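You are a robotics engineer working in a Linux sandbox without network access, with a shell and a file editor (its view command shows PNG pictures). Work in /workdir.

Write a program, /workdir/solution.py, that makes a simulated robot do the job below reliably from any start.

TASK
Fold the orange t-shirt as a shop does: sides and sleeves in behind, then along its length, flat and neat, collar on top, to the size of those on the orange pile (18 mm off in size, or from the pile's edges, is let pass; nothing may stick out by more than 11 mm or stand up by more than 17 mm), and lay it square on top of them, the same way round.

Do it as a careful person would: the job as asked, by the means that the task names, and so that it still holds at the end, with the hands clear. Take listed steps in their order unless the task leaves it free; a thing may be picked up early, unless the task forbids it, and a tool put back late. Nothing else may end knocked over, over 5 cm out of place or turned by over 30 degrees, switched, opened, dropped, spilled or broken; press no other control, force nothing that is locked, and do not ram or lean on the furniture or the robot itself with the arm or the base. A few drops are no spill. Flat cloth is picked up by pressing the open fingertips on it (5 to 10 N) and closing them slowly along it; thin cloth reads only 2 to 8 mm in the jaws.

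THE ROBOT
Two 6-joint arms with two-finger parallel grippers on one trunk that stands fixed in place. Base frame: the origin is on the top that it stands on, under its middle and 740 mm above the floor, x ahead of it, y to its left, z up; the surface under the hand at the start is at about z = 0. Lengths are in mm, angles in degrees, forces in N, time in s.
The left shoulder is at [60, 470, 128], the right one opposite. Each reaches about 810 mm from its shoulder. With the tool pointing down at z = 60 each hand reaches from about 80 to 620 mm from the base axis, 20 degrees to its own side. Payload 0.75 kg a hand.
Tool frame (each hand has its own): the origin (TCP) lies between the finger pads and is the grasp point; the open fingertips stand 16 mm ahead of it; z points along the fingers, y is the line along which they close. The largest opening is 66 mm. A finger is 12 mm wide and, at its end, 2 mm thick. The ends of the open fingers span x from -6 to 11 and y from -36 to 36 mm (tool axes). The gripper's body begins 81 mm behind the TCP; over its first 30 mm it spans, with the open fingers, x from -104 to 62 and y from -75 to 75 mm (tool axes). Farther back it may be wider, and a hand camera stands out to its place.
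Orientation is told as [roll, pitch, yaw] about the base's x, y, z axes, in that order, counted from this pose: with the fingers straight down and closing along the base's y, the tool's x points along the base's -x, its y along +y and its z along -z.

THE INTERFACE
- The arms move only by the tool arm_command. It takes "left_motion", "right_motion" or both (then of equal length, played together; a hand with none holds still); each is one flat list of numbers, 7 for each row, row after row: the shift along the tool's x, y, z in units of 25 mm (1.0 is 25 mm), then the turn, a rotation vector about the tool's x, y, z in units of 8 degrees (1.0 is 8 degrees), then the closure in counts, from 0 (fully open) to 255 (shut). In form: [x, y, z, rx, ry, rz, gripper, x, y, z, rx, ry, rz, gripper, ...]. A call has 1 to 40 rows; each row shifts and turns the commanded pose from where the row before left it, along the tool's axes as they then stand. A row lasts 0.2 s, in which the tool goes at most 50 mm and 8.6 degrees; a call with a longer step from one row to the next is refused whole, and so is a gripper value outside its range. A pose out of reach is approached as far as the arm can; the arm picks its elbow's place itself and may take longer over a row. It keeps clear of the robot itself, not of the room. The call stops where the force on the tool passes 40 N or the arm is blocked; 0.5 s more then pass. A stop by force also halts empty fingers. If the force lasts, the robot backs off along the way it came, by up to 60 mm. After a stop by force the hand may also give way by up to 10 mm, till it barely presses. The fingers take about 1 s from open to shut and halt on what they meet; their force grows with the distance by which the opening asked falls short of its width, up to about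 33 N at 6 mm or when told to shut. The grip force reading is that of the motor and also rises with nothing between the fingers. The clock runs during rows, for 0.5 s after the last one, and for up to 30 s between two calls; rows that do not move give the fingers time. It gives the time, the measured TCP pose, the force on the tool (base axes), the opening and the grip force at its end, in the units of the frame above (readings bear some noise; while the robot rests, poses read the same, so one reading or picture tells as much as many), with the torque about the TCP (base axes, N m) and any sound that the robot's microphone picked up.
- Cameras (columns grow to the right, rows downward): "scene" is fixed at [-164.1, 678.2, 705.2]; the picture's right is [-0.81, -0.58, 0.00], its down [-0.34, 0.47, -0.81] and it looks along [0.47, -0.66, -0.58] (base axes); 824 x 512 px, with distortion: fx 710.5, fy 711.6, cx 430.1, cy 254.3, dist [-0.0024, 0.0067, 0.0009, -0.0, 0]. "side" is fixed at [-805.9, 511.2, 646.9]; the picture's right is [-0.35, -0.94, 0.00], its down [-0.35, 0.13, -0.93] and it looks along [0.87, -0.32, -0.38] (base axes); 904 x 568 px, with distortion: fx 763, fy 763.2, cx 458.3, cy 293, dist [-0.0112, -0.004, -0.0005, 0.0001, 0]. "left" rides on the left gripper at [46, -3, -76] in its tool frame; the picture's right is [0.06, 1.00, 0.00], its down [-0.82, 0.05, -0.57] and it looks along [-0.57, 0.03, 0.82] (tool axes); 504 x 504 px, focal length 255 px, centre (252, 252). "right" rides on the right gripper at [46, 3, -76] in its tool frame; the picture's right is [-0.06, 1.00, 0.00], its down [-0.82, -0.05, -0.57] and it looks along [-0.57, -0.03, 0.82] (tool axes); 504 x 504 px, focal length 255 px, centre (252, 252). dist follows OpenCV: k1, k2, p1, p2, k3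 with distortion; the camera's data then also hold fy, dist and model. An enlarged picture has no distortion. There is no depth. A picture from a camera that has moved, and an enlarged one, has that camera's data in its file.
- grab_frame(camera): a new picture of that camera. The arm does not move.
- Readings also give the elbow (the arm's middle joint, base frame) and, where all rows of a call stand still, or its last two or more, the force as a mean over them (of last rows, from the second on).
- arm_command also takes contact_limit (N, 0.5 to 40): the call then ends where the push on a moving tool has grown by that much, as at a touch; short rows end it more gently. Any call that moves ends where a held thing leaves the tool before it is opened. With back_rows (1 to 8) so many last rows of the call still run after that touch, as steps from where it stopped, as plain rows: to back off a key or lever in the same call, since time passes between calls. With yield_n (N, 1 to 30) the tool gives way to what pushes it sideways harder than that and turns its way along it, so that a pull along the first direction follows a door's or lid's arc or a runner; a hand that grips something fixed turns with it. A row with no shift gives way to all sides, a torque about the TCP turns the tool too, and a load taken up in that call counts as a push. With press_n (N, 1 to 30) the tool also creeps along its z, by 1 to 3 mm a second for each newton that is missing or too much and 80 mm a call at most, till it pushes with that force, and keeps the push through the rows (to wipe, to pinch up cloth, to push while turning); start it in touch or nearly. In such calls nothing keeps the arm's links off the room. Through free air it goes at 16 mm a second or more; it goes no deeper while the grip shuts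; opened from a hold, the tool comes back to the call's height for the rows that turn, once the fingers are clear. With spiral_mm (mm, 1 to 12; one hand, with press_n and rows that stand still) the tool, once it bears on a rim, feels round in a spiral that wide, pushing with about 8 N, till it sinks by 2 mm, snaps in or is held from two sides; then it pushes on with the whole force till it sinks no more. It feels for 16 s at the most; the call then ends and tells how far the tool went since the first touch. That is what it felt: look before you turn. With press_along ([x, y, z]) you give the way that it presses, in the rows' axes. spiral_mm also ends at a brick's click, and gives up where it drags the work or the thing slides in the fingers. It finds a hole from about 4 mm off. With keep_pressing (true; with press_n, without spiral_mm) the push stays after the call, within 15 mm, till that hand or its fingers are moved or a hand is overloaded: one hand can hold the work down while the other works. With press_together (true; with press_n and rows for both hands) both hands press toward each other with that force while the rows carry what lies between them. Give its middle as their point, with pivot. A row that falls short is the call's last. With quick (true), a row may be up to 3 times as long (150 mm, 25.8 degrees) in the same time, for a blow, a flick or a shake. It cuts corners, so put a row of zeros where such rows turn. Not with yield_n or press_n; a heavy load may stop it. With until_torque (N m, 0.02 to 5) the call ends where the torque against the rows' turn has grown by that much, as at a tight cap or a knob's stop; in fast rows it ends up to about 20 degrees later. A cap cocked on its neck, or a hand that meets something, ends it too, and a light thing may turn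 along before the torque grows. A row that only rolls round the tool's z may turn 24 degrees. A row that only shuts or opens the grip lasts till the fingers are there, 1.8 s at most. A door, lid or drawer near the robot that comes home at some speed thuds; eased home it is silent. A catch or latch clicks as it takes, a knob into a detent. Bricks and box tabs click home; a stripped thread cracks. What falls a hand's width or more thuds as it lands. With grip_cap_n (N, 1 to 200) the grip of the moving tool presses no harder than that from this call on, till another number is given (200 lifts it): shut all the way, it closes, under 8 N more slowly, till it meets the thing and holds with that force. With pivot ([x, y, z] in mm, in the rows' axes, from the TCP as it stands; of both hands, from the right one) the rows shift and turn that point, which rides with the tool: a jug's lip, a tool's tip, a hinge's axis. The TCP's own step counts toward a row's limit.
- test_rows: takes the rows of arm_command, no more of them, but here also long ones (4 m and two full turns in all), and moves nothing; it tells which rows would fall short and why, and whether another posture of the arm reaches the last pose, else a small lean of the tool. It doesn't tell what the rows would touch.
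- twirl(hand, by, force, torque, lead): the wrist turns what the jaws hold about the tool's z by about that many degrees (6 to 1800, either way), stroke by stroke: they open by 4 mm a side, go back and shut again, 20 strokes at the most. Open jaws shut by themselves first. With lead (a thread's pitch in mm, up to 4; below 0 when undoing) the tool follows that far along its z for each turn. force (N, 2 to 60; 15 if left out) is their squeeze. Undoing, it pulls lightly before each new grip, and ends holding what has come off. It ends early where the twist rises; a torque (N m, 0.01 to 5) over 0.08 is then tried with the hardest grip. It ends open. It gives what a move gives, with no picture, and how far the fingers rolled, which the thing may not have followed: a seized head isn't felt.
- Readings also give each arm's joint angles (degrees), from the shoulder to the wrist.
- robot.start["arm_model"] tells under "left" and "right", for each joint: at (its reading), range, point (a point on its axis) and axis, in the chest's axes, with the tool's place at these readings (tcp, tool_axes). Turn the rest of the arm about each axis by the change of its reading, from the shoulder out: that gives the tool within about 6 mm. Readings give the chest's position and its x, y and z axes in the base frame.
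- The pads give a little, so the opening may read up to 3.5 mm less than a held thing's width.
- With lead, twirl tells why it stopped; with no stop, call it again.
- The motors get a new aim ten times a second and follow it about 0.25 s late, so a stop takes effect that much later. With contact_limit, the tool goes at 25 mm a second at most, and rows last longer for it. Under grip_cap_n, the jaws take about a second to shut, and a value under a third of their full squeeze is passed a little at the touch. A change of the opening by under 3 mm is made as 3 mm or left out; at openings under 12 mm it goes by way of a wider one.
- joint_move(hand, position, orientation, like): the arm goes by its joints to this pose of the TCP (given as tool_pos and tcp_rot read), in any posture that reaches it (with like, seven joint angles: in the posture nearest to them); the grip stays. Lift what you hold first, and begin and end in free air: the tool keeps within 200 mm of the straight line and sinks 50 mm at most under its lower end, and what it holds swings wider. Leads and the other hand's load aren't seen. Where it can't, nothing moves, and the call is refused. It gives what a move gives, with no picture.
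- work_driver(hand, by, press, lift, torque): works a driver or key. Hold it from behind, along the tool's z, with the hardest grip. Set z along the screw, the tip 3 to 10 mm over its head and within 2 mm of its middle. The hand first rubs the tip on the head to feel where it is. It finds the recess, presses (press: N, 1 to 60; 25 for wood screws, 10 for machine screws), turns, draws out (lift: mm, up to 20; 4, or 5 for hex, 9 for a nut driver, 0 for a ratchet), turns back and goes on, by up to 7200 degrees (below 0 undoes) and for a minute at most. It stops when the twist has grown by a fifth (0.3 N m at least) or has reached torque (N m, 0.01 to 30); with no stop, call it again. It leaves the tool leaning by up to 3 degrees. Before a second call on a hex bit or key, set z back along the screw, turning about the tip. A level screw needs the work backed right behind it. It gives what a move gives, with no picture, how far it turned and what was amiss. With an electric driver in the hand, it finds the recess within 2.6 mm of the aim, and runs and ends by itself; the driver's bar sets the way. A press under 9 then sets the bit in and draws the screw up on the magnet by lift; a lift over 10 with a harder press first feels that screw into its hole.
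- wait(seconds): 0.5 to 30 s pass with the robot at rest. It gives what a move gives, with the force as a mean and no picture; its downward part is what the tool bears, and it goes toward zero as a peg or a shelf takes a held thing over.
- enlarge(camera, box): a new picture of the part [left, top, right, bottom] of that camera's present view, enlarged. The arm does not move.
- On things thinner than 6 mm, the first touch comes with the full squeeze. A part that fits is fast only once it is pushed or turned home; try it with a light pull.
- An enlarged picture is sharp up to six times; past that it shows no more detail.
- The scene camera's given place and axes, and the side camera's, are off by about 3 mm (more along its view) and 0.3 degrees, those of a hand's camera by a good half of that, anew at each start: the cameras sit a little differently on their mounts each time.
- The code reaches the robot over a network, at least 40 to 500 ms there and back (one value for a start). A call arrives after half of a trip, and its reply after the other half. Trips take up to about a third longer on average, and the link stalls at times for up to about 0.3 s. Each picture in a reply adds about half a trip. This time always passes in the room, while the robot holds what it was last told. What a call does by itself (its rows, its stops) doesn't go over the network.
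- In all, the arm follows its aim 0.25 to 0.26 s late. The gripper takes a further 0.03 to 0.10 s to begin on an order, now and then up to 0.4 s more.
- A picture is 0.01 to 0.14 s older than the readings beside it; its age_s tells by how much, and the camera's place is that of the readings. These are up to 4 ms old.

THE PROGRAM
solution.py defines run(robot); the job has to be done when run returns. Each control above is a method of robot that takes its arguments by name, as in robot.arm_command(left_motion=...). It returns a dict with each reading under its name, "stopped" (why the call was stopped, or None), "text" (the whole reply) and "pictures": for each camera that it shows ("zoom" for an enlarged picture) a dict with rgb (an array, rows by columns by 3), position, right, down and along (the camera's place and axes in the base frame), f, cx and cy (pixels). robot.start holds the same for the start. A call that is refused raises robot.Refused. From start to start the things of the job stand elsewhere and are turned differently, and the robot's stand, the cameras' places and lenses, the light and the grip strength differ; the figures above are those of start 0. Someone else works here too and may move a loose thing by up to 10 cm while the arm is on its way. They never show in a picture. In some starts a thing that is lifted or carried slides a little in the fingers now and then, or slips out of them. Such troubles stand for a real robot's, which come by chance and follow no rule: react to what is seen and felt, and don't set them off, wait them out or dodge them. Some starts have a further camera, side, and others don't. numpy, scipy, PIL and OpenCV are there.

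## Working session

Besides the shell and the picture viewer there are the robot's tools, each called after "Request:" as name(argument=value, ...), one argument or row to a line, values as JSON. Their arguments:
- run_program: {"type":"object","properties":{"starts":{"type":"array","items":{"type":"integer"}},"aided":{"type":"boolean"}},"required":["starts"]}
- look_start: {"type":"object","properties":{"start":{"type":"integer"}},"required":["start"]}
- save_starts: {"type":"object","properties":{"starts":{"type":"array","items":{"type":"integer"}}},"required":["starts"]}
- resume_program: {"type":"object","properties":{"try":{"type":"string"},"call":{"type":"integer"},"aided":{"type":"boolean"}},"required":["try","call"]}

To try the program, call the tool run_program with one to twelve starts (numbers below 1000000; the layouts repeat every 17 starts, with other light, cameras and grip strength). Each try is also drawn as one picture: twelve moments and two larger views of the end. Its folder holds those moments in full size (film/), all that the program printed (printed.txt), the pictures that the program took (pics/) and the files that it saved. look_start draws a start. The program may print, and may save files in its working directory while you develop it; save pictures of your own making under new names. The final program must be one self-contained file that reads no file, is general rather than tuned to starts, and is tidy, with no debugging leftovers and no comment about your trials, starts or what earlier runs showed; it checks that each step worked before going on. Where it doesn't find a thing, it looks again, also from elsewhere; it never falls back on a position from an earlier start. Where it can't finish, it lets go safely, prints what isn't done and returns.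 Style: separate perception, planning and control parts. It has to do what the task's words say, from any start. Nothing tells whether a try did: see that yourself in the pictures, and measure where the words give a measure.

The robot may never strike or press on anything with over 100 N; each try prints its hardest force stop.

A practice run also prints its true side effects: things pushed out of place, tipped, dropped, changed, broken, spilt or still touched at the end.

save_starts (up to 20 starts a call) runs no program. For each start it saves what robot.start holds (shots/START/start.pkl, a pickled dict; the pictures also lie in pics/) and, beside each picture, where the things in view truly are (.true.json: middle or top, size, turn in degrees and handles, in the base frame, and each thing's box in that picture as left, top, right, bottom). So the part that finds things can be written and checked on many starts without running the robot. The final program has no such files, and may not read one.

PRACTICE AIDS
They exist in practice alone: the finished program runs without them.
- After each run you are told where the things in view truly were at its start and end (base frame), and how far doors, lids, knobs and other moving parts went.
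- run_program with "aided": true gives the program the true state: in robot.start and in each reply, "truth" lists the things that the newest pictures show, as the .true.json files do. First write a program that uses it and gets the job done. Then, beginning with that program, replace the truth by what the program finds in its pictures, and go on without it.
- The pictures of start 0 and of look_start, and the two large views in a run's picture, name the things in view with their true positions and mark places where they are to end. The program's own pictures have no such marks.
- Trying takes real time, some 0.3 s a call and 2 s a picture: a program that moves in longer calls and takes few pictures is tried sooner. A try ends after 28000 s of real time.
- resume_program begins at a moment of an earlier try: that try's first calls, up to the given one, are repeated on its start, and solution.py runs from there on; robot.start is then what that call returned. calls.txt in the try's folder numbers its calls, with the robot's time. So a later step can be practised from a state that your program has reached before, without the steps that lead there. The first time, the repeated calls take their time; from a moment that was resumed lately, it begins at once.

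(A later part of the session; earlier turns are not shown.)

View /tmp/a.png

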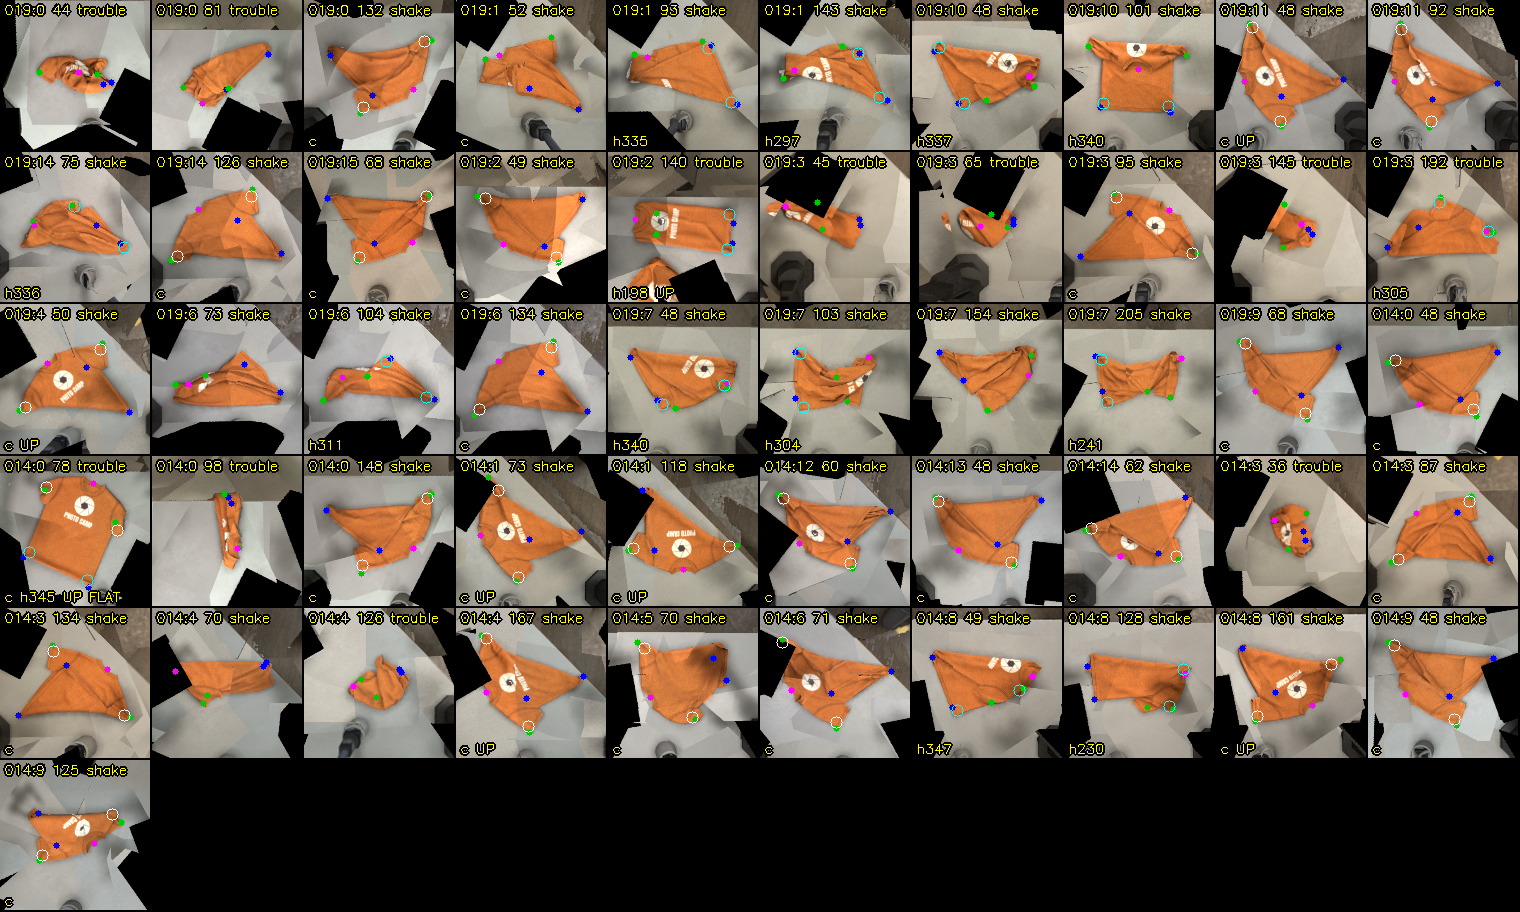

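```bash
cd /workdir && wc -l src/*.py && cat src/80_job.py
```

```text
    26 src/00_head.py
   195 src/10_geometry.py
   210 src/20_camera.py
    85 src/30_map.py
   167 src/35_pile.py
   225 src/40_shirt.py
    77 src/45_folded.py
   278 src/50_armplan.py
   164 src/52_routes.py
   274 src/55_site.py
   126 src/57_moves.py
   134 src/70_rig.py
   144 src/75_skills.py
   326 src/80_job.py
  2431 total


# =============================================================================
# The job
# =============================================================================

WHOLE_TABLE = at_height(np.mgrid[-20:800:80, -600:601:80].reshape(2, -1).T, 0.0)
MOST_TROUBLES = 14


class Job:
    """The steps of the job, each checked before the next."""

    def __init__(self, robot):
        self.rig = Rig(robot)
        self.hands = Handler(self.rig)
        self.reach = Reach()
        self.random = np.random.default_rng(1)
        self.site = self.top = None
        self.pile = self.mark = None         # where the pile is now, and the print that shows on top of it
        self.found = None                    # the same when the pile was first seen
        self.home = None                     # where the pile is to end
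        self.missed = []                     # places where a pinch caught nothing
        self.troubles = 0

    def may_go_on(self, time_needed=0.0):
        return self.rig.reading["time_s"] + time_needed < V['time'] and self.troubles < MOST_TROUBLES

    # ----- looking -----

    def survey(self):
        """Calibrate, and find the table, the pile and the shirt."""
        rig, used, views = self.rig, {hand: [] for hand in HANDS}, []
        fixed = [View(name, picture, rig.calibration) for name, picture in rig.robot.start["pictures"].items() if name not in HANDS]
        for _ in range(3):
            views += self.hands.look_at(WHOLE_TABLE, 3, used=used)
            cloth = cloth_in_view(views)[0]
            if len(cloth) < 100:
                continue
            close = self.hands.look_at(spots_around(cloth, 25.0, 30.0, 35.0), 3, used=used)
            views += close
            agreement = calibrate(rig.calibration, views[-14:] + fixed)
            trace("calib", 100 * agreement); rig.robot.extra['cal'] = rig.calibration.values
            self.found = find_pile(views[-12:]) if agreement > 0.5 else None
            if self.found:
                self.pile, self.mark = self.found
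                self.site = Site(find_table(views), self.pile, self.reach)
                self.top = TopView(close, pile=self.pile)
                trace("pile", self.pile.centre, bearing(self.pile.ahead), self.pile.local(self.mark.centre), self.mark.height); rig.robot.extra['pile'] = vars(self.pile)
                return
        raise Trouble("the shirt and the pile were not found")

    def print_on_pile(self, views):
        """The print that was last seen on top of the pile, as these views show it; None if they don't."""
        mark = find_print(views, self.mark.centre, self.mark.height)
        alike = mark and abs(mark.height - self.mark.height) < 14.0 and abs(mark.offset_from(self.mark)[1]) < 35.0
        return mark if alike else None

    def move_pile(self, pile):
        self.pile, self.mark = pile, self.mark.moved_like(self.pile, pile)

    def locate_pile(self, expected):
        """Look for the pile where it is expected; returns whether it was seen."""
        self.move_pile(expected)
        used, views = {hand: [] for hand in HANDS}, []
        for margin in (150.0, 200.0, 260.0):
            views += self.hands.look_at(spots_around([self.mark.centre], margin, self.mark.height), 2, used=used)
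            mark = self.print_on_pile(views)
            if mark:
                self.move_pile(self.pile.moved_like(self.mark, mark))
                trace("pileat", self.pile.centre, bearing(self.pile.ahead), mark.height, len(views)); truth()
                return True
        trace("pile unseen")
        return False

    def inspect(self, places, tag, z=3.0):
        """Look at the shirt, which should be at these places, till all its outline is seen."""
        used = {hand: [] for hand in HANDS}
        views = self.hands.look_at(spots_around(places, 70.0, 0.0, 55.0), 2, used=used)
        mark = self.print_on_pile(views)
        if mark and mark.offset_from(self.mark)[0] > 20.0:
            self.locate_pile(self.pile.moved_like(self.mark, mark))
            self.site = Site(self.site.table, self.pile, self.reach)
        for _ in range(3):
            self.top = TopView(views, z=z, pile=self.pile)
            unseen = self.top.unseen_rim() if self.top.shows_cloth() else WHOLE_TABLE
            if len(unseen) < 40:
                break
            views += self.hands.look_at(spots_around(unseen, 130.0), 1, used=used)
        trace("inspect", tag, len(views)); truth(); DEV_zoom(self, tag)

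    def recover(self, trouble, places):
        """Put down what is held after a step has failed, and look at the shirt anew."""
        trace("trouble", trouble)
        self.troubles += 1
        lifted = any(self.rig.tip(hand)[2] > 70.0 for hand in self.hands.holding)
        self.missed += [self.rig.tip(hand) for hand in self.hands.empty()]
        self.hands.put_down()
        self.inspect(spots_around([MIDDLE], 250.0) if lifted or not len(places) else places, "trouble")

    def doubt(self, points):
        """A cost for pinching again where a pinch has caught nothing."""
        return 12.0 * sum(norm(points - place).min() < 35.0 for place in self.missed)

    # ----- spreading -----

    def pinch_alone(self, hand, pinch, top=None):
        options = pinch.options(hand, self.pile)
        if not options:
            raise Trouble("the cloth is out of reach")
        _, tilt, spin = (part[0] for part in options[0])
        point = pinch.point if top is None else fingers_fit(top, pinch.point[:2], spin + 90.0, Touch.opening, 24.0)
        axes = leaned(tilt, spin)
        self.hands.pinch({hand: (point - TIP * axes[:, 2], axes)})

    def pinch_a_corner(self):
        """Pinch a corner of the cloth that stands well out, or else its part on the pile; returns the hand that has it."""
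        options = [(-300.0, Pinch(at_height(corner, PILE_HEIGHT + 3.0), 0.0, 90.0), None)
                   for corner in [*self.pile.corners(-45.0), self.pile.centre]]
        if self.top.shows_cloth():
            options += [(score - 15 * self.site.crowding(pinch.point[None], 45.0, 25.0), pinch, self.top)
                        for score, pinch in corner_pinches(self.top)]
        _, hand, pinch, top = max(
            ((score - 10 * self.doubt(pinch.point[None]) - 6 * pinch.cost(hand, self.pile) - self.random.uniform(0, 25), hand, pinch, top)
             for score, pinch, top in options for hand in HANDS), key=lambda option: option[0])
        self.pinch_alone(hand, pinch, top)
        return hand

    def draw_out(self, hand):
        """Let the cloth hang from one hand, draw it out on the table and pinch its far end with the other."""
        line, other = self.site.for_drawing_out(hand), OTHER[hand]
        self.hands.carry(plan_drawing_out(hand, *self.hands.start_of(hand), line, self.pile), 48.0)
        used = {other: []}
        for margin in (90.0, 200.0):
            views = self.hands.look_at(spots_around(line.point(np.arange(0, 200, 40.0), 0.0), margin), hands=[other], used=used)
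            top = TopView(views, pile=self.pile)
            trace("tail", len(views)); truth()
            if top.shows_cloth(2000.0):
                self.pinch_alone(other, tail_pinch(top, self.rig.tip(hand)), top)
                return norm(self.rig.tip("left") - self.rig.tip("right"))
        raise Trouble("the cloth's end isn't seen")

    def shake_out(self):
        """Find two far corners of the cloth by letting it hang, and lay it out by them."""
        hand = self.pinch_a_corner()
        span = self.draw_out(hand)
        for wanted in (505.0, 472.0, 472.0):
            trace("span", span)
            if span > wanted:
                break
            self.hands.let_go([hand])
            self.rig.travel({hand: parked(hand)})
            hand = OTHER[hand]
            span = self.draw_out(hand)
        frame = self.site.for_shaking_out(span)
        trace("shake", span, frame.centre, bearing(frame.ahead))
        self.hands.carry(plan_shaking_out({hand: self.hands.start_of(hand) for hand in HANDS}, span, frame, self.site), 45.0)
        self.hands.let_go(HANDS)
        self.inspect(np.vstack([frame.point(-depth, np.linspace(-1, 1, 9) * (span / 2 - 0.4 * depth)) for depth in (0, 100, 200, 300)]), "shake")

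    def lay_out(self, grasps, tried):
        """Lay the shirt out by the best of these grasps that hasn't been tried too often; returns whether one was feasible."""
        options = []
        for grasp, hand in itertools.product(grasps, HANDS):
            goal, cost = self.site.placements.best(self.site.laying_cost(grasp.hold, hand))
            cost += self.site.grasp_cost(grasp, hand) + self.doubt(grasp.points) + 45.0 * (grasp.hold is BY_SLEEVES) + 2.0 * (not grasp.face_up)
            if sum(done.hold is grasp.hold for done in tried) < (3 if grasp.hold is BY_HEM else 2):
                options.append((cost, grasp, hand, goal))
        trace("options", [(round(min(o[0], 999)), o[1].hold is BY_HEM, o[2][0]) for o in options])
        for cost, grasp, hand, goal in sorted(options, key=lambda option: option[0])[:4]:
            paths = plan_lay_in_frame(grasp, hand, goal, self.pile) if cost < 120.0 else None
            if paths:
                kind = 'hem' if grasp.hold is BY_HEM else 'sleeve'
                trace("lay", kind, hand, grasp.points, goal.centre, bearing(goal.ahead))
                tried.append(grasp)
                self.hands.lay(paths, grasp.hold, goal)
                self.inspect(goal.point(*np.vstack([PATTERN.points[::10], 0.5 * PATTERN.points[::20]]).T), kind)
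                return True
        return False

    # ----- folding -----

    def fold_first_side(self, flat):
        """Fold one side of the flat shirt in behind; returns the strip to expect and that side, or None if the arms can't."""
        site, options = self.site, []
        for grasp, hand in itertools.product([side_grasp(self.top, flat, side) for side in (1, -1)], HANDS):
            cost = site.grasp_cost(grasp, hand) + self.doubt(grasp.points)
            goal, laying = site.placements.best(site.laying_cost(grasp.hold, hand))
            options.append((cost + laying + RELAYING, grasp, hand, goal))
            options.append((cost + site.tucking_cost(grasp.hold, hand)[site.placements.nearest(flat)], grasp, hand, flat))
        trace("first options", [(round(min(o[0], 999)), int(o[1].hold.way[1]), o[2][0], o[3] is flat) for o in options])
        for cost, grasp, hand, goal in sorted(options, key=lambda option: option[0])[:3]:
            paths = (plan_tuck if goal is flat else plan_lay_in_frame)(grasp, hand, goal, self.pile) if cost < 80.0 else None
            if paths:
                trace("first", goal is flat, hand, grasp.hold.way[1], grasp.points, goal.centre, bearing(goal.ahead))
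                self.hands.lay(paths, grasp.hold, goal)
                self.inspect(goal.point(*PATTERN.points[::10].T), "first", 6.0)
                return goal, int(grasp.hold.way[1])
        return None

    def fold_second_side(self, expected, done):
        """Fold the other side in behind, to suit the first; returns the strip, or None if a fold is amiss."""
        for _ in range(3):
            strip = measure_half_folded(self.top, expected, done)
            if strip is None:
                return None
            grasp = side_grasp(self.top, strip, -done)
            hands = sorted(HANDS, key=lambda hand: self.site.grasp_cost(grasp, hand))
            paths = plan_tuck(grasp, hands[0], strip, self.pile) or plan_tuck(grasp, hands[1], strip, self.pile)
            if paths is None:
                return None
            try:
                trace("second", hands[0], grasp.points, strip.centre, bearing(strip.ahead))
                self.hands.lay(paths, grasp.hold, strip)
            except Trouble as trouble:
                self.recover(trouble, strip.point(*PATTERN.points[::10].T))
                continue
            self.inspect(strip.covering(), "strip", 9.0)
            return measure_strip(self.top, strip)
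        return None

    def make_strip(self):
        """Spread the shirt and fold both its sides in behind; returns the strip that is left."""
        tried = []
        while self.may_go_on():
            try:
                seen = Sighting(self.top, bool(tried) and tried[-1].face_up) if self.top.shows_cloth() else None
                trace("seen", *(["collar" * bool(seen.collar), "hem" * bool(seen.hem), seen.hem and seen.hem.width, "up" * seen.face_up, "flat" * bool(seen.flat)] if seen else []))
                folded = seen and seen.flat and self.fold_first_side(seen.flat)
                if folded:
                    strip = self.fold_second_side(*folded)
                    if strip:
                        return strip
                elif not (seen and self.lay_out(spreading_grasps(seen), tried)):
                    tried = []
                    self.shake_out()
            except Trouble as trouble:
                self.recover(trouble, self.top.places())
        raise Trouble("the shirt could not be spread and folded")

    # ----- stacking -----

    def fetch_pile(self, strip):
        """Slide the pile to where both hands reach over it."""
        seen = self.locate_pile(self.pile)
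        self.home = self.home or home_between(self.found[0], self.pile)
        if not seen:
            raise Trouble("the pile isn't seen")
        goal = Site(self.site.table, self.pile, self.reach).staging(replace(strip, length=strip.length + 20.0, width=strip.width + 30.0))
        for _ in range(3):
            plan = plan_drag(self.pile, goal, PILE_HEIGHT - 1.0) if self.pile.offset_from(goal)[0] > 25.0 else None
            if plan is None:
                return
            self.hands.drag(*plan)
            if not self.locate_pile(goal):
                raise Trouble("the pile isn't seen")

    def return_pile(self):
        """Push the pile back to where it belongs; returns whether it is there."""
        for count in range(6):
            near_enough = self.pile.offset_from(self.home)[0] < min(14.0 + 5.0 * count, 30.0)
            plan = None if near_enough else plan_push(self.site, self.pile, self.home)
            if plan is None:
                break
            hand, path, shift = plan
            try:
                self.hands.push(hand, path)
            except Trouble:
                self.hands.put_down()
                shift = shift / 2
            self.locate_pile(replace(self.pile, centre=self.pile.centre + shift))
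            DEV_look(self, 'back')
        trace("home", *self.pile.offset_from(self.home))
        return (np.abs(self.pile.offset_from(self.home)) < [35.0, 25.0]).all()

    def stack(self, strip):
        """Fold the strip along its length as it is laid on the pile."""
        while strip and self.troubles < MOST_TROUBLES:
            grasp = waist_grasp(self.top, strip)
            paths = plan_stacking(grasp, self.site.on_left, strip, self.pile)
            if paths is None:
                raise Trouble("the hands can't carry the shirt to the pile")
            try:
                trace("stack", grasp.points, strip.centre, bearing(strip.ahead), self.pile.centre, bearing(self.pile.ahead))
                self.hands.lay(paths, BY_WAIST, self.pile)
                return
            except Trouble as trouble:
                self.recover(trouble, strip.covering())
                strip = measure_strip(self.top, strip)
        raise Trouble("the shirt came undone on its way to the pile")

    def look_at_packet(self):
        """Pictures of the folded shirt on the pile, and its print in them."""
        used, views = {hand: [] for hand in HANDS}, []
        for margin in (170.0, 220.0):
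            views += self.hands.look_at(spots_around([self.pile.centre], margin, LOADED_HEIGHT), 3, used=used)
            mark = find_print(views, self.pile.centre, LOADED_HEIGHT)
            if mark:
                self.mark = mark
                break
        trace("packet", len(views), *([self.pile.local(mark.centre), mark.offset_from(self.pile)[1], mark.height] if mark else [])); truth()
        trace("over", overhangs(views, self.pile)[0][:, ::2].astype(int).tolist()); DEV_look(self, 'stacked')
        return views, mark

    def tidy(self):
        """Pat in what stands out over the pile's sides."""
        views, mark = self.look_at_packet()
        patted = False
        for over, places, outward in list(zip(*overhangs(views, self.pile)))[1:]:
            plan = plan_pat(pat_place(over, places), outward, over.max()) if V['pat_min'] < over.max() < 35.0 else None
            if plan:
                self.hands.push(*plan, V['pat_open'])
                patted = True
        if patted:
            views, mark = self.look_at_packet()

    def run(self):
        self.survey()
        strip = self.make_strip()
        try:
            self.fetch_pile(strip)
            self.stack(strip)
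            self.tidy()
        finally:
            self.return_pile()
        self.rig.travel({hand: parked(hand) for hand in HANDS})
```

```bash
cd /workdir && cat src/52_routes.py src/55_site.py
```

```text
# =============================================================================
# Planning: where to hold the shirt, and the fingertips' routes
# =============================================================================

SIDE_ALLOWANCE = 7.0                         # a fold comes to lie so far outside the pinches that made it
WAIST_ALLOWANCE = 30.0                       # the same for the thick fold across the strip
TAUT = 4.0                                   # each hand draws so much outward to keep the cloth between them straight


@dataclass(frozen=True)
class Touch:
    """How the fingers pinch cloth up and let it go."""
    opening: float = 33.0
    force: float = 10.0
    rows: int = 4                            # the time that they take to shut
    height: float = 12.0                     # at which they let go ...
    release: float = 36.0                    # ... by opening so far ...
    stroke: float = 0.0                      # ... and drawing on by so much, which smooths the edge


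@dataclass(frozen=True, eq=False)
class Hold:
    """Two places in the pattern by which the shirt is taken up, and how it is laid down from them."""
    grips: np.ndarray
    way: np.ndarray                          # the direction in which the hands draw it out
    depth: float                             # how far it hangs down
    closing: float                           # the fingers close along this bearing in the pattern ...
    leeway: float                            # ... give or take so much
    touch: Touch = Touch()
    run_up: float = 60.0                     # how far its lower end is drawn along the table
    speed: float = 45.0


def pair(along, across):
    return np.array([(along, across), (along, -across)])


def on_crease(along, side):
    return np.array([along, side * (half_width(along) - SIDE_ALLOWANCE)])


BY_SLEEVES = Hold(pair(111.0, 236.0), np.array([1.0, 0.0]), 353.0, 0.0, 75.0)
BY_HEM = Hold(pair(-221.0, 153.0), np.array([-1.0, 0.0]), 463.0, 0.0, 30.0, Touch(height=7.0, release=20.0, stroke=35.0))
BY_SIDE = {side: Hold(np.array([on_crease(203.0, side), on_crease(-230.0, side)]), np.array([0.0, side]), SLEEVE_TIP[1] + 100.0,
                      90.0, 15.0, Touch(height=14.0, release=30.0), 45.0, 40.0) for side in (1, -1)}
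BY_WAIST = Hold(pair(3.0, STRIP_WIDTH / 2 - 46.0), np.array([-1.0, 0.0]), 247.0, 0.0, 15.0,
                Touch(opening=66.0, force=12.0, rows=7, height=22.0, release=30.0), 40.0, 36.0)
FLAP_DEPTH = SLEEVE_TIP[1] - 100.0


@dataclass
class Grasp:
    """Where a hold's grips lie on the table, and the bearing along which the fingers close there."""
    hold: Hold
    points: np.ndarray
    closing: float
    face_up: bool                            # how the shirt should lie after it is laid by this grasp

    def pinches(self, hand):
        """The pinches for both hands, when `hand` takes the first grip."""
        return {who: Pinch(point, self.closing, self.hold.leeway) for who, point in zip((hand, OTHER[hand]), self.points)}

    def tips(self, hand):
        return dict(zip((hand, OTHER[hand]), self.points))

    def turned_over(self):
        return replace(self, points=self.points[::-1], face_up=not self.face_up)


def grasp_at(top, hold, frame, places, face_up=True):
    closing = bearing(frame.ahead) + hold.closing
    return Grasp(hold, np.array([fingers_fit(top, place, closing, hold.touch.opening) for place in places]), closing, face_up)


def tip_pinch(top, place, pointing):
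    closing = bearing(pointing) + 90.0
    return Pinch(fingers_fit(top, place - 14.0 * pointing, closing, Touch.opening), closing, 90.0)


def corner_pinches(top):
    """Pinches at the corners of a heap, each with a score for how well its corner stands out."""
    outline = Outline.of(top)
    sharp, pointing = outline.sharpness()
    score = 0.5 * sharp + norm(outline.points - outline.points.mean(0)) - 1000 * ~outline.real
    return [(score[k], tip_pinch(top, outline.points[k], pointing[k]))
            for k in np.nonzero(score == ndimage.maximum_filter1d(score, 15, mode="wrap"))[0]]


def tail_pinch(top, held):
    """The pinch at the end of the cloth that is farthest from where it is held."""
    outline = Outline.of(top)
    sharp, pointing = outline.sharpness()
    k = (norm(outline.points - held[:2]) + 0.15 * sharp - 1000 * ~outline.real).argmax()
    return tip_pinch(top, outline.points[k], pointing[k])


def spreading_grasps(seen):
    """The grasps that bring the shirt nearer to lying flat with its front up, each with a cost for the steps left after it.

    The shirt is turned over by its sleeves where that can be, since turning it by the hem leaves the hem folded back.
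    """
    grasps = []
    if seen.hem:
        along, across = BY_HEM.grips[0]
        places = seen.hem.point(*pair(along, across + seen.hem.width / 2 - HEM_CORNER[1]).T)
        hem = grasp_at(seen.top, BY_HEM, seen.hem, places, seen.face_up)
        grasps += [(0.0, hem)] if seen.face_up else [(60.0, hem), (85.0, hem.turned_over())]
    tips = [seen.matcher.sleeve_tip(seen.collar, side) for side in (1, -1)] if seen.collar else [None]
    if all(tip is not None for tip in tips):
        inward = (BY_SLEEVES.grips - pair(*SLEEVE_TIP)) @ seen.collar.axes()
        sleeves = grasp_at(seen.top, BY_SLEEVES, seen.collar, tips + inward, seen.face_up)
        grasps += [(35.0 if grasp.face_up else 80.0, grasp) for grasp in (sleeves, sleeves.turned_over())]
    return grasps


def side_grasp(top, strip, side):
    """The grasp along the crease that is still to be made on this side of a strip."""
    hem, shoulder = (cloth_ends(top, strip, on_crease(along, side)[1])[end] for end, along in enumerate((HEM_CORNER[0], SHOULDER_END[0])))
    return grasp_at(top, BY_SIDE[side], strip, [strip.point(*on_crease(along, side)) for along in (shoulder - 17.0, hem + 12.0)])


def waist_grasp(top, strip):
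    return grasp_at(top, BY_WAIST, strip, strip.point(*(BY_WAIST.grips + pair(0.0, (strip.width - STRIP_WIDTH) / 2)).T))


def laying_routes(tips, ends, way, depth, run_up, floor=0.0, peel=None, lift=14, descent=10):
    """Routes that lift the cloth till it hangs free, then draw it along `way` while they lower it to `ends`.

    With `peel` the hands first rise to the full height while they go along that vector.
    Returns the routes, and how far the line between the hands has turned at each of their points.
    """
    hands, way = list(tips), at_height(way, 0.0)
    first, last = np.array([tips[hand] for hand in hands]), np.array([ends[hand] for hand in hands])
    start, end = first.mean(0), last.mean(0)
    first_arm, last_arm = first[0] - start, last[0] - end
    top = at_height(end - way * (depth + run_up), floor + depth + 30.0)
    share = np.linspace(0.0, 1.0, lift + 1)
    if peel is None:
        rising = start + (top - start) * np.column_stack([share, share, np.sin(share * np.pi / 2)])
        turning = ease(share * 1.15)
    else:
        peeled = at_height(start[:2] + peel, depth)
        rising = np.vstack([np.linspace(start, peeled, lift // 2 + 1),
                            peeled + (top - peeled) * np.column_stack([share, share, ease(2.5 * share)])[2::2]])
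        turning = np.r_[np.zeros(lift // 2 + 1), ease(share[2::2])]
    middle = np.vstack([rising, np.linspace(top, end, descent + 1)[1:]])
    facing = SIDE[hands[0]] * 90.0
    turn_by = (wrap(bearing(last_arm) - facing) - wrap(bearing(first_arm) - facing)) * (len(hands) - 1)
    turns = np.r_[turning, np.ones(descent)] * turn_by
    settled = ease(np.arange(len(middle)) / 5.0)
    length = norm(first_arm[:2]) + settled * (norm(last_arm[:2]) - norm(first_arm[:2]))
    arms = at_height(heading(bearing(first_arm) + turns) * length[:, None], first_arm[2] + settled * (last_arm[2] - first_arm[2]))
    return {hand: middle + sign * arms for hand, sign in zip(hands, (1, -1))}, turns


def tucking_routes(tips, way, height, count=8):
    """Routes that lift a crease till the flap beyond it hangs free, and lay it back with the flap underneath."""
    middle, routes = np.mean(list(tips.values()), 0), {}
    for hand, tip in tips.items():
        taut = tip + TAUT * unit(tip - middle)
        top = taut + at_height(-way * V['tuck_in'], V['tuck_up'])
        routes[hand] = np.vstack([np.linspace(tip, top, count + 1), np.linspace(top, at_height(taut, height), count + 1)[1:]])
    return routes


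# =============================================================================
# Planning: where to lay the cloth
# =============================================================================

MIDDLE = np.array([330.0, 0.0])              # of the table that both hands reach
RELAYING = 3.0                               # the cost of moving the shirt in its first fold


class Reach:
    """How hard a place is for a hand: about the lean in degrees that it takes at the table, over 60 if it's too far."""
    HEIGHTS = np.arange(10.0, 611.0, 120.0)
    CLOSING_STEP = 15.0

    def __init__(self):
        self.grid = Grid((-200.0, -700.0), (900.0, 700.0), 20.0)
        self.strain = np.array([self._layer(z) for z in self.HEIGHTS])
        self.pinching = np.array([self._pinch_layer(closing) for closing in np.arange(0.0, 180.0, self.CLOSING_STEP)])

    def _pinch_layer(self, closing):
        lean, spin = (part.ravel() for part in np.meshgrid(np.arange(-52.5, 53.0, 7.5), [closing - 90.0, closing + 90.0]))
        points, cost = at_height(self.grid.points(), 0.0), np.full(self.grid.shape, np.inf)
        near = (norm(points - SHOULDER["left"]) < 800) & (points[..., 0] > 0)
        cost[near] = pinch_cost("left", points[near][:, None], spin, lean).min(1)
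        return np.minimum(cost, 60.0 + 0.3 * ndimage.distance_transform_edt(np.isinf(cost)) * self.grid.step)

    def pinch(self, hand, points, closing, leeway):
        """The cost of pinches at these points that close along these bearings, give or take `leeway`."""
        column, row = np.moveaxis(self.grid.to_pixels(points[..., :2] * [1, SIDE[hand]]), -1, 0)
        costs = []
        for off in np.arange(-leeway, leeway + 1.0, self.CLOSING_STEP):
            layer = np.round(SIDE[hand] * (closing + off) / self.CLOSING_STEP) % len(self.pinching)
            costs.append(ndimage.map_coordinates(self.pinching, [layer, row, column], order=1, mode="nearest") + (off / 30.0) ** 2)
        return np.min(costs, 0)

    def _layer(self, z):
        tips = at_height(self.grid.points(), z)
        outward = bearing(tips - SHOULDER["left"])
        most = np.interp(z, [10.0, 250.0, 450.0], [60.0, 95.0, 115.0])
        strain = np.full(self.grid.shape, np.nan)
        for lean, aside in itertools.product(np.linspace(0.0, most, 13), (0, -35, 35, -70, 70, 180)):
            todo = np.isnan(strain) & (norm(tips - SHOULDER["left"]) < 830)
            axes = leaned(heading(outward[todo] + aside) * lean, outward[todo])
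            tcp = tips[todo] - TIP * axes[..., 2]
            able = joint_slack(inverse("left", tcp, axes) * [1, 1, 1, 1, 1, 0]) > 1.5
            able[able] = clearance(tcp[able], axes[able]) > 6
            strain[todo] = np.where(able, lean * 60.0 / most, np.nan)
        beyond = ndimage.distance_transform_edt(np.isnan(strain)) * self.grid.step
        return np.where(np.isnan(strain), 58.0 + 0.5 * beyond, strain)

    def __call__(self, hand, points):
        column, row = np.moveaxis(self.grid.to_pixels(points[..., :2] * [1, SIDE[hand]]), -1, 0)
        level = (points[..., 2] - self.HEIGHTS[0]) / (self.HEIGHTS[1] - self.HEIGHTS[0])
        return ndimage.map_coordinates(self.strain, [level, row, column], order=1, mode="nearest")


def crossed_arms(line):
    """A cost for the bearing from the right hand to the left one."""
    return (np.maximum(np.abs(wrap(line - 90.0)) - 70.0, 0) / 15.0) ** 2


class Placements:
    """Many ways to lay a frame on the table, to be costed all at once."""

    def __init__(self, reach, centres, angles):
        self.reach = reach
        self.centre, self.angle = np.repeat(centres, len(angles), 0), np.tile(angles, len(centres))
        self.ahead = heading(self.angle)

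    def points(self, local):
        """Points given as (along, across, height), for every placement."""
        along, across, height = np.asarray(local, float).T
        flat = self.centre[:, None] + along[:, None] * self.ahead[:, None] + across[:, None] * left_of(self.ahead)[:, None]
        return at_height(flat, height)

    def best(self, cost):
        index = cost.argmin()
        return shirt_frame(self.centre[index], self.angle[index]), cost[index]

    def nearest(self, frame):
        return (norm(self.centre - frame.centre) + 200.0 * norm(self.ahead - frame.ahead)).argmin()

    def strain(self, hand, local):
        """The cost of reaching all of these points."""
        need = self.reach(hand, self.points(local)).max(1)
        return (need / 40.0) ** 4 + (np.maximum(need - 52.0, 0) / 3.0) ** 2

    def crossing(self, hand, grips):
        """The cost of crossed arms when `hand` has the first of two grips."""
        return crossed_arms(self.angle + bearing(SIDE[hand] * (grips[0] - grips[1])))

    def drawing(self, hand, grips, way, depth, floor=0.0):
        """The cost of drawing out cloth along `way` that `hand` holds at the first grip, the other hand at the second."""
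        return self.crossing(hand, grips) + sum(
            self.strain(who, [(*(grip - way * part * depth), floor + 20 + part * depth) for part in (0, 0.5, 1)]) / 2
            for who, grip in zip((hand, OTHER[hand]), grips))


PUSH_GAP = 30.0                              # the fingers come down so far from what they are to push
PUSH_LEANS = np.arange(4.0, 53.0, 6.0)       # the fingers point at the pile's foot, which keeps the hand off its top
HARD_PUSH = 6.0                              # the cost of a posture that is too strained to push with


def foot_contact(pile, ways):
    """How the open fingers push the pile these ways without turning it: flat on a side, or with a corner between them.

    Returns the middle between their leading edges, from the pile's middle, and the direction in which they face.
    """
    local = ways @ pile.axes().T
    signs, slope = np.where(local < 0, -1.0, 1.0), bearing(np.abs(local))[..., None]
    facing = np.select([slope < 28.0, slope > 57.0], [np.array([1.0, 0.0]), np.array([0.0, 1.0])], unit([1.0, 1.0]))
    on_side = -np.abs(local) / np.max(np.abs(local) / (PILE_SIZE / 2), -1, keepdims=True).clip(1e-9)
    touch = np.where(facing.min(-1, keepdims=True) > 0, FULL_OPENING / 2 * facing - PILE_SIZE / 2, on_side)
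    return touch * signs @ pile.axes(), facing * signs @ pile.axes()


def pushing_postures(hand, flip, edges, facing):
    """For fingers whose leading edges are at these places: the fingertips, the spins, and the cost of each lean.

    With a `flip` of -1 the hand is turned half round.
    """
    tips = edges - at_height((8.5 - 2.5 * flip) * facing, 0.0)
    spins = np.broadcast_to(bearing(facing) + 90.0 * (1 - flip), len(tips))
    leans, spread = np.meshgrid(PUSH_LEANS, spins)
    costs = pinch_cost(hand, tips[:, None], spread, flip * leans)
    return tips, spins, costs - (leans / 25.0) ** 2 + ((leans - 22.0) / 20.0) ** 2


def pushing_costs(pile, starts, goal):
    """How hard it is to push the pile straight from these places to the goal."""
    shifts = goal - starts
    touch, facing = foot_contact(pile, unit(shifts))
    costs = [[pushing_postures(hand, flip, at_height(starts + touch + run, 0.0), facing)[2].min(1) for hand in HANDS for flip in (1, -1)]
             for run in (-PUSH_GAP * facing, shifts / 3, 2 * shifts / 3, shifts)]
    return np.minimum(np.min(costs, 1), 10 * HARD_PUSH).mean(0) * (norm(shifts) > 14.0)


class Site:
    """The free part of the table, and the best places on it for each job."""

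    def __init__(self, table, pile, reach):
        self.table, self.pile, self.reach = table, pile, reach
        self.grid = Grid((-400.0, -800.0), (1100.0, 800.0), 10.0)
        points = self.grid.points()
        self.to_edge = depth_inside(table, points)
        self.to_stand = np.min([norm(points) - 48.0] + [norm(points - SHOULDER[hand][:2]) - 110.0 for hand in HANDS], 0)
        self.to_things = np.minimum(self.to_stand, -depth_inside(pile.corners(), points))
        self.placements = Placements(reach, np.mgrid[130:620:16.0, -320:321:16.0].reshape(2, -1).T, np.arange(0.0, 360.0, 7.5))
        self.on_left = "left" if pile.ahead[0] > 0 else "right"      # the hand that has the shirt's left over the pile

    def above(self, place, gap):
        """The point this far above whatever lies at a place."""
        on_pile = depth_inside(self.pile.corners(30.0), place) > 0
        return at_height(place, gap + on_pile * (PILE_HEIGHT + 6.0))

    def room_for(self, centres):
        """The room that the pile would have at these places, from the robot's stand and the table's edge."""
        rim = centres[..., None, :] + self.pile.covering(25.0) - self.pile.centre
        return np.minimum(self.grid.sample(self.to_stand, rim) - 22.0, self.grid.sample(self.to_edge, rim) - 10.0).min(-1)

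    def crowding(self, points, from_things, from_edge):
        """A cost for points that are nearer than this to things or to the table's edge."""
        near = np.maximum(from_things - self.grid.sample(self.to_things, points), 0).max(-1)
        over = np.maximum(from_edge - self.grid.sample(self.to_edge, points), 0).max(-1)
        return (near / 15.0) ** 2 + (over / 15.0) ** 2

    def cloth_cost(self, along=(-np.inf, np.inf), across=(-np.inf, np.inf), from_things=18.0):
        """The cost of crowding the part of the flat shirt that lies within these limits."""
        cloth = np.vstack([PATTERN.points[::10], PATTERN_POLYGON, 0.7 * PATTERN.points[::16], 0.3 * PATTERN.points[::48]])
        cloth = np.clip(cloth, *np.array([along, across]).T)
        return self.crowding(self.placements.points(at_height(cloth, 0.0)), from_things, -5.0)

    @cache
    def taking_cost(self, hold, hand):
        """How ill each placement suits this hold, with `hand` at its first grip."""
        cost = self.placements.crossing(hand, hold.grips)
        for who, grip in zip((hand, OTHER[hand]), hold.grips):
            points = self.placements.points([at_height(grip, 0.0)])
            cost = cost + self.reach.pinch(who, points[:, 0], self.placements.angle + hold.closing, hold.leeway)
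            cost = cost + self.crowding(points, 45.0, 35.0)
        return cost

    @cache
    def laying_cost(self, hold, hand):
        """How ill each placement suits laying the shirt there by this hold, and the steps that follow."""
        cost = self.placements.drawing(hand, hold.grips, hold.way, hold.depth + 20.0)
        if hold is BY_SLEEVES:
            onward = [self.taking_cost(BY_HEM, who) for who in HANDS]
            return cost + self.cloth_cost(along=(-np.inf, 150.0)) + np.min(onward, 0)
        if hold is BY_HEM:
            onward = [self.taking_cost(side, who) + np.minimum(self.tucking_cost(side, who), self.relaying_cost(side, who))
                      for side in BY_SIDE.values() for who in HANDS]
            return cost + 1.5 * self.cloth_cost(across=(-235.0, 235.0)) + np.min(onward, 0)
        return cost + self.finishing_cost(hold)

    def relaying_cost(self, hold, hand):
        """The cost of folding the first side in by laying the whole shirt elsewhere."""
        return self.laying_cost(hold, hand).min() + RELAYING

    @cache
    def tucking_cost(self, hold, hand):
        """The cost of folding the first side in where the shirt lies."""
        return self.placements.drawing(hand, hold.grips, hold.way, FLAP_DEPTH) + self.finishing_cost(hold)

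    @cache
    def finishing_cost(self, first):
        """How ill each placement suits the steps after the fold that this hold makes."""
        side = int(first.way[1])
        second = BY_SIDE[-side]
        tucking = [self.taking_cost(second, hand) + self.placements.drawing(hand, second.grips, second.way, FLAP_DEPTH) for hand in HANDS]
        across = sorted((side * PACKET_WIDTH / 2, -side * 235.0))
        return 2.0 * self.cloth_cost(across=across) + np.min(tucking, 0) + self.strip_cost()

    @cache
    def strip_cost(self):
        """How ill each placement suits the last fold, with the pile moved beside it."""
        places = self.placements
        cost = self.taking_cost(BY_WAIST, self.on_left) + 2.0 * self.cloth_cost(across=(-PACKET_WIDTH / 2, PACKET_WIDTH / 2))
        cost = cost + places.drawing(self.on_left, BY_WAIST.grips, BY_WAIST.way / 2, BY_WAIST.depth)
        cost = cost + (wrap(places.angle - bearing(self.pile.ahead)) / 60.0) ** 2
        good = np.argsort(cost)[:2500]
        strips = Box(places.centre[good, None], places.ahead[good, None], SHIRT_LENGTH + 20.0, PACKET_WIDTH + 20.0)
        staging = np.full(len(cost), 200.0)
        staging[good] = self.staging_costs(strips).min(1)
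        return cost + staging

    @cache
    def stagings(self):
        """The best places for the pile to have the shirt laid on it with both hands: middles and costs."""
        pile = self.pile
        shifts = np.mgrid[-420:421:15.0, -420:421:15.0].reshape(2, -1).T
        places = Placements(self.reach, pile.point(*shifts.T), [bearing(pile.ahead)])
        grips = pair(WAIST_ALLOWANCE - PACKET_LENGTH / 2, BY_WAIST.grips[0, 1])
        cost = 2.0 * places.drawing(self.on_left, grips, BY_WAIST.way, BY_WAIST.depth + 30.0, PILE_HEIGHT)
        cost += norm(shifts) / 150.0 + 2.5 * (norm(shifts) > 0)
        room = np.min([self.room_for(pile.centre + part * (places.centre - pile.centre)) for part in (0.4, 0.7, 1.0)], 0)
        cost += (np.minimum(room - min(self.room_for(pile.centre), 0.0), 0.0) / 4.0) ** 2
        best = np.argsort(cost)[:400]
        return places.centre[best], cost[best] + pushing_costs(pile, places.centre[best], pile.centre)

    def staging_costs(self, strip):
        """The costs of those places when the pile has to get there past a strip."""
        centres, cost = self.stagings()
        room = np.min([strip.gap(replace(self.pile, centre=centres + part * (self.pile.centre - centres))) for part in (0, 0.3, 0.6)], 0)
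        return cost + (np.maximum(20.0 - room, 0) / 6.0) ** 2

    def staging(self, strip):
        return replace(self.pile, centre=self.stagings()[0][self.staging_costs(strip).argmin()])

    def grasp_cost(self, grasp, hand):
        cost = sum(pinch.cost(who, self.pile) for who, pinch in grasp.pinches(hand).items())
        return cost + crossed_arms(bearing(SIDE[hand] * (grasp.points[0] - grasp.points[1]))) + self.crowding(grasp.points, 25.0, 15.0)

    def for_shaking_out(self, span, depth=350.0):
        """Where to lay cloth held at two far corners: their middle and the way to draw it."""
        places, half = self.placements, span / 2
        cloth = [(0, across, 0) for across in np.linspace(-half, half, 7)]
        cloth += [(-part * depth, across * half, 0) for part in (0.35, 0.7, 1.0) for across in np.linspace(-1, 1, 5) * (1.05 - 0.45 * part)]
        cost = self.crowding(places.points(cloth), 15.0, -20.0) / 1.5 + self.crowding(places.points(at_height(pair(0.0, half), 0.0)), 55.0, 10.0)
        cost += self.crowding(places.points([(-0.85 * depth, across, 0) for across in (-170, 0, 170)]), 40.0, 35.0) / 2
        cost += np.min([places.strain(hand, [(-10, half, 10), (-300, 130, 10)]) + places.strain(OTHER[hand], [(-10, -half, 10), (-300, -130, 10)])
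                        + places.drawing(hand, pair(0.0, half), np.array([1.0, 0.0]), depth) for hand in HANDS], 0)
        return places.best(cost)[0]

    def for_drawing_out(self, hand, length=560.0):
        """Where to draw out cloth that hangs from one hand: the place of its tail and the way to go."""
        places, run = self.placements, length - 70.0
        cost = places.strain(hand, [(0, 0, length + 30), (run / 2, 0, length / 2), (run, 0, 80)]) / 2
        cost += places.strain(OTHER[hand], [(-20, 0, 10), (60, 60, 10), (60, -60, 10), (140, 0, 10)]) * 3
        cost += self.crowding(places.points([(along, 0, 0) for along in (0, 80, 160)]), 110.0, 100.0) / 6
        cost += self.crowding(places.points([(along, 0, 0) for along in np.linspace(200, run, 5)]), 50.0, 60.0) / 40
        cost += 2.0 * (1 - SIDE[hand] * places.ahead[:, 1]) ** 2
        return places.best(cost)[0]
```

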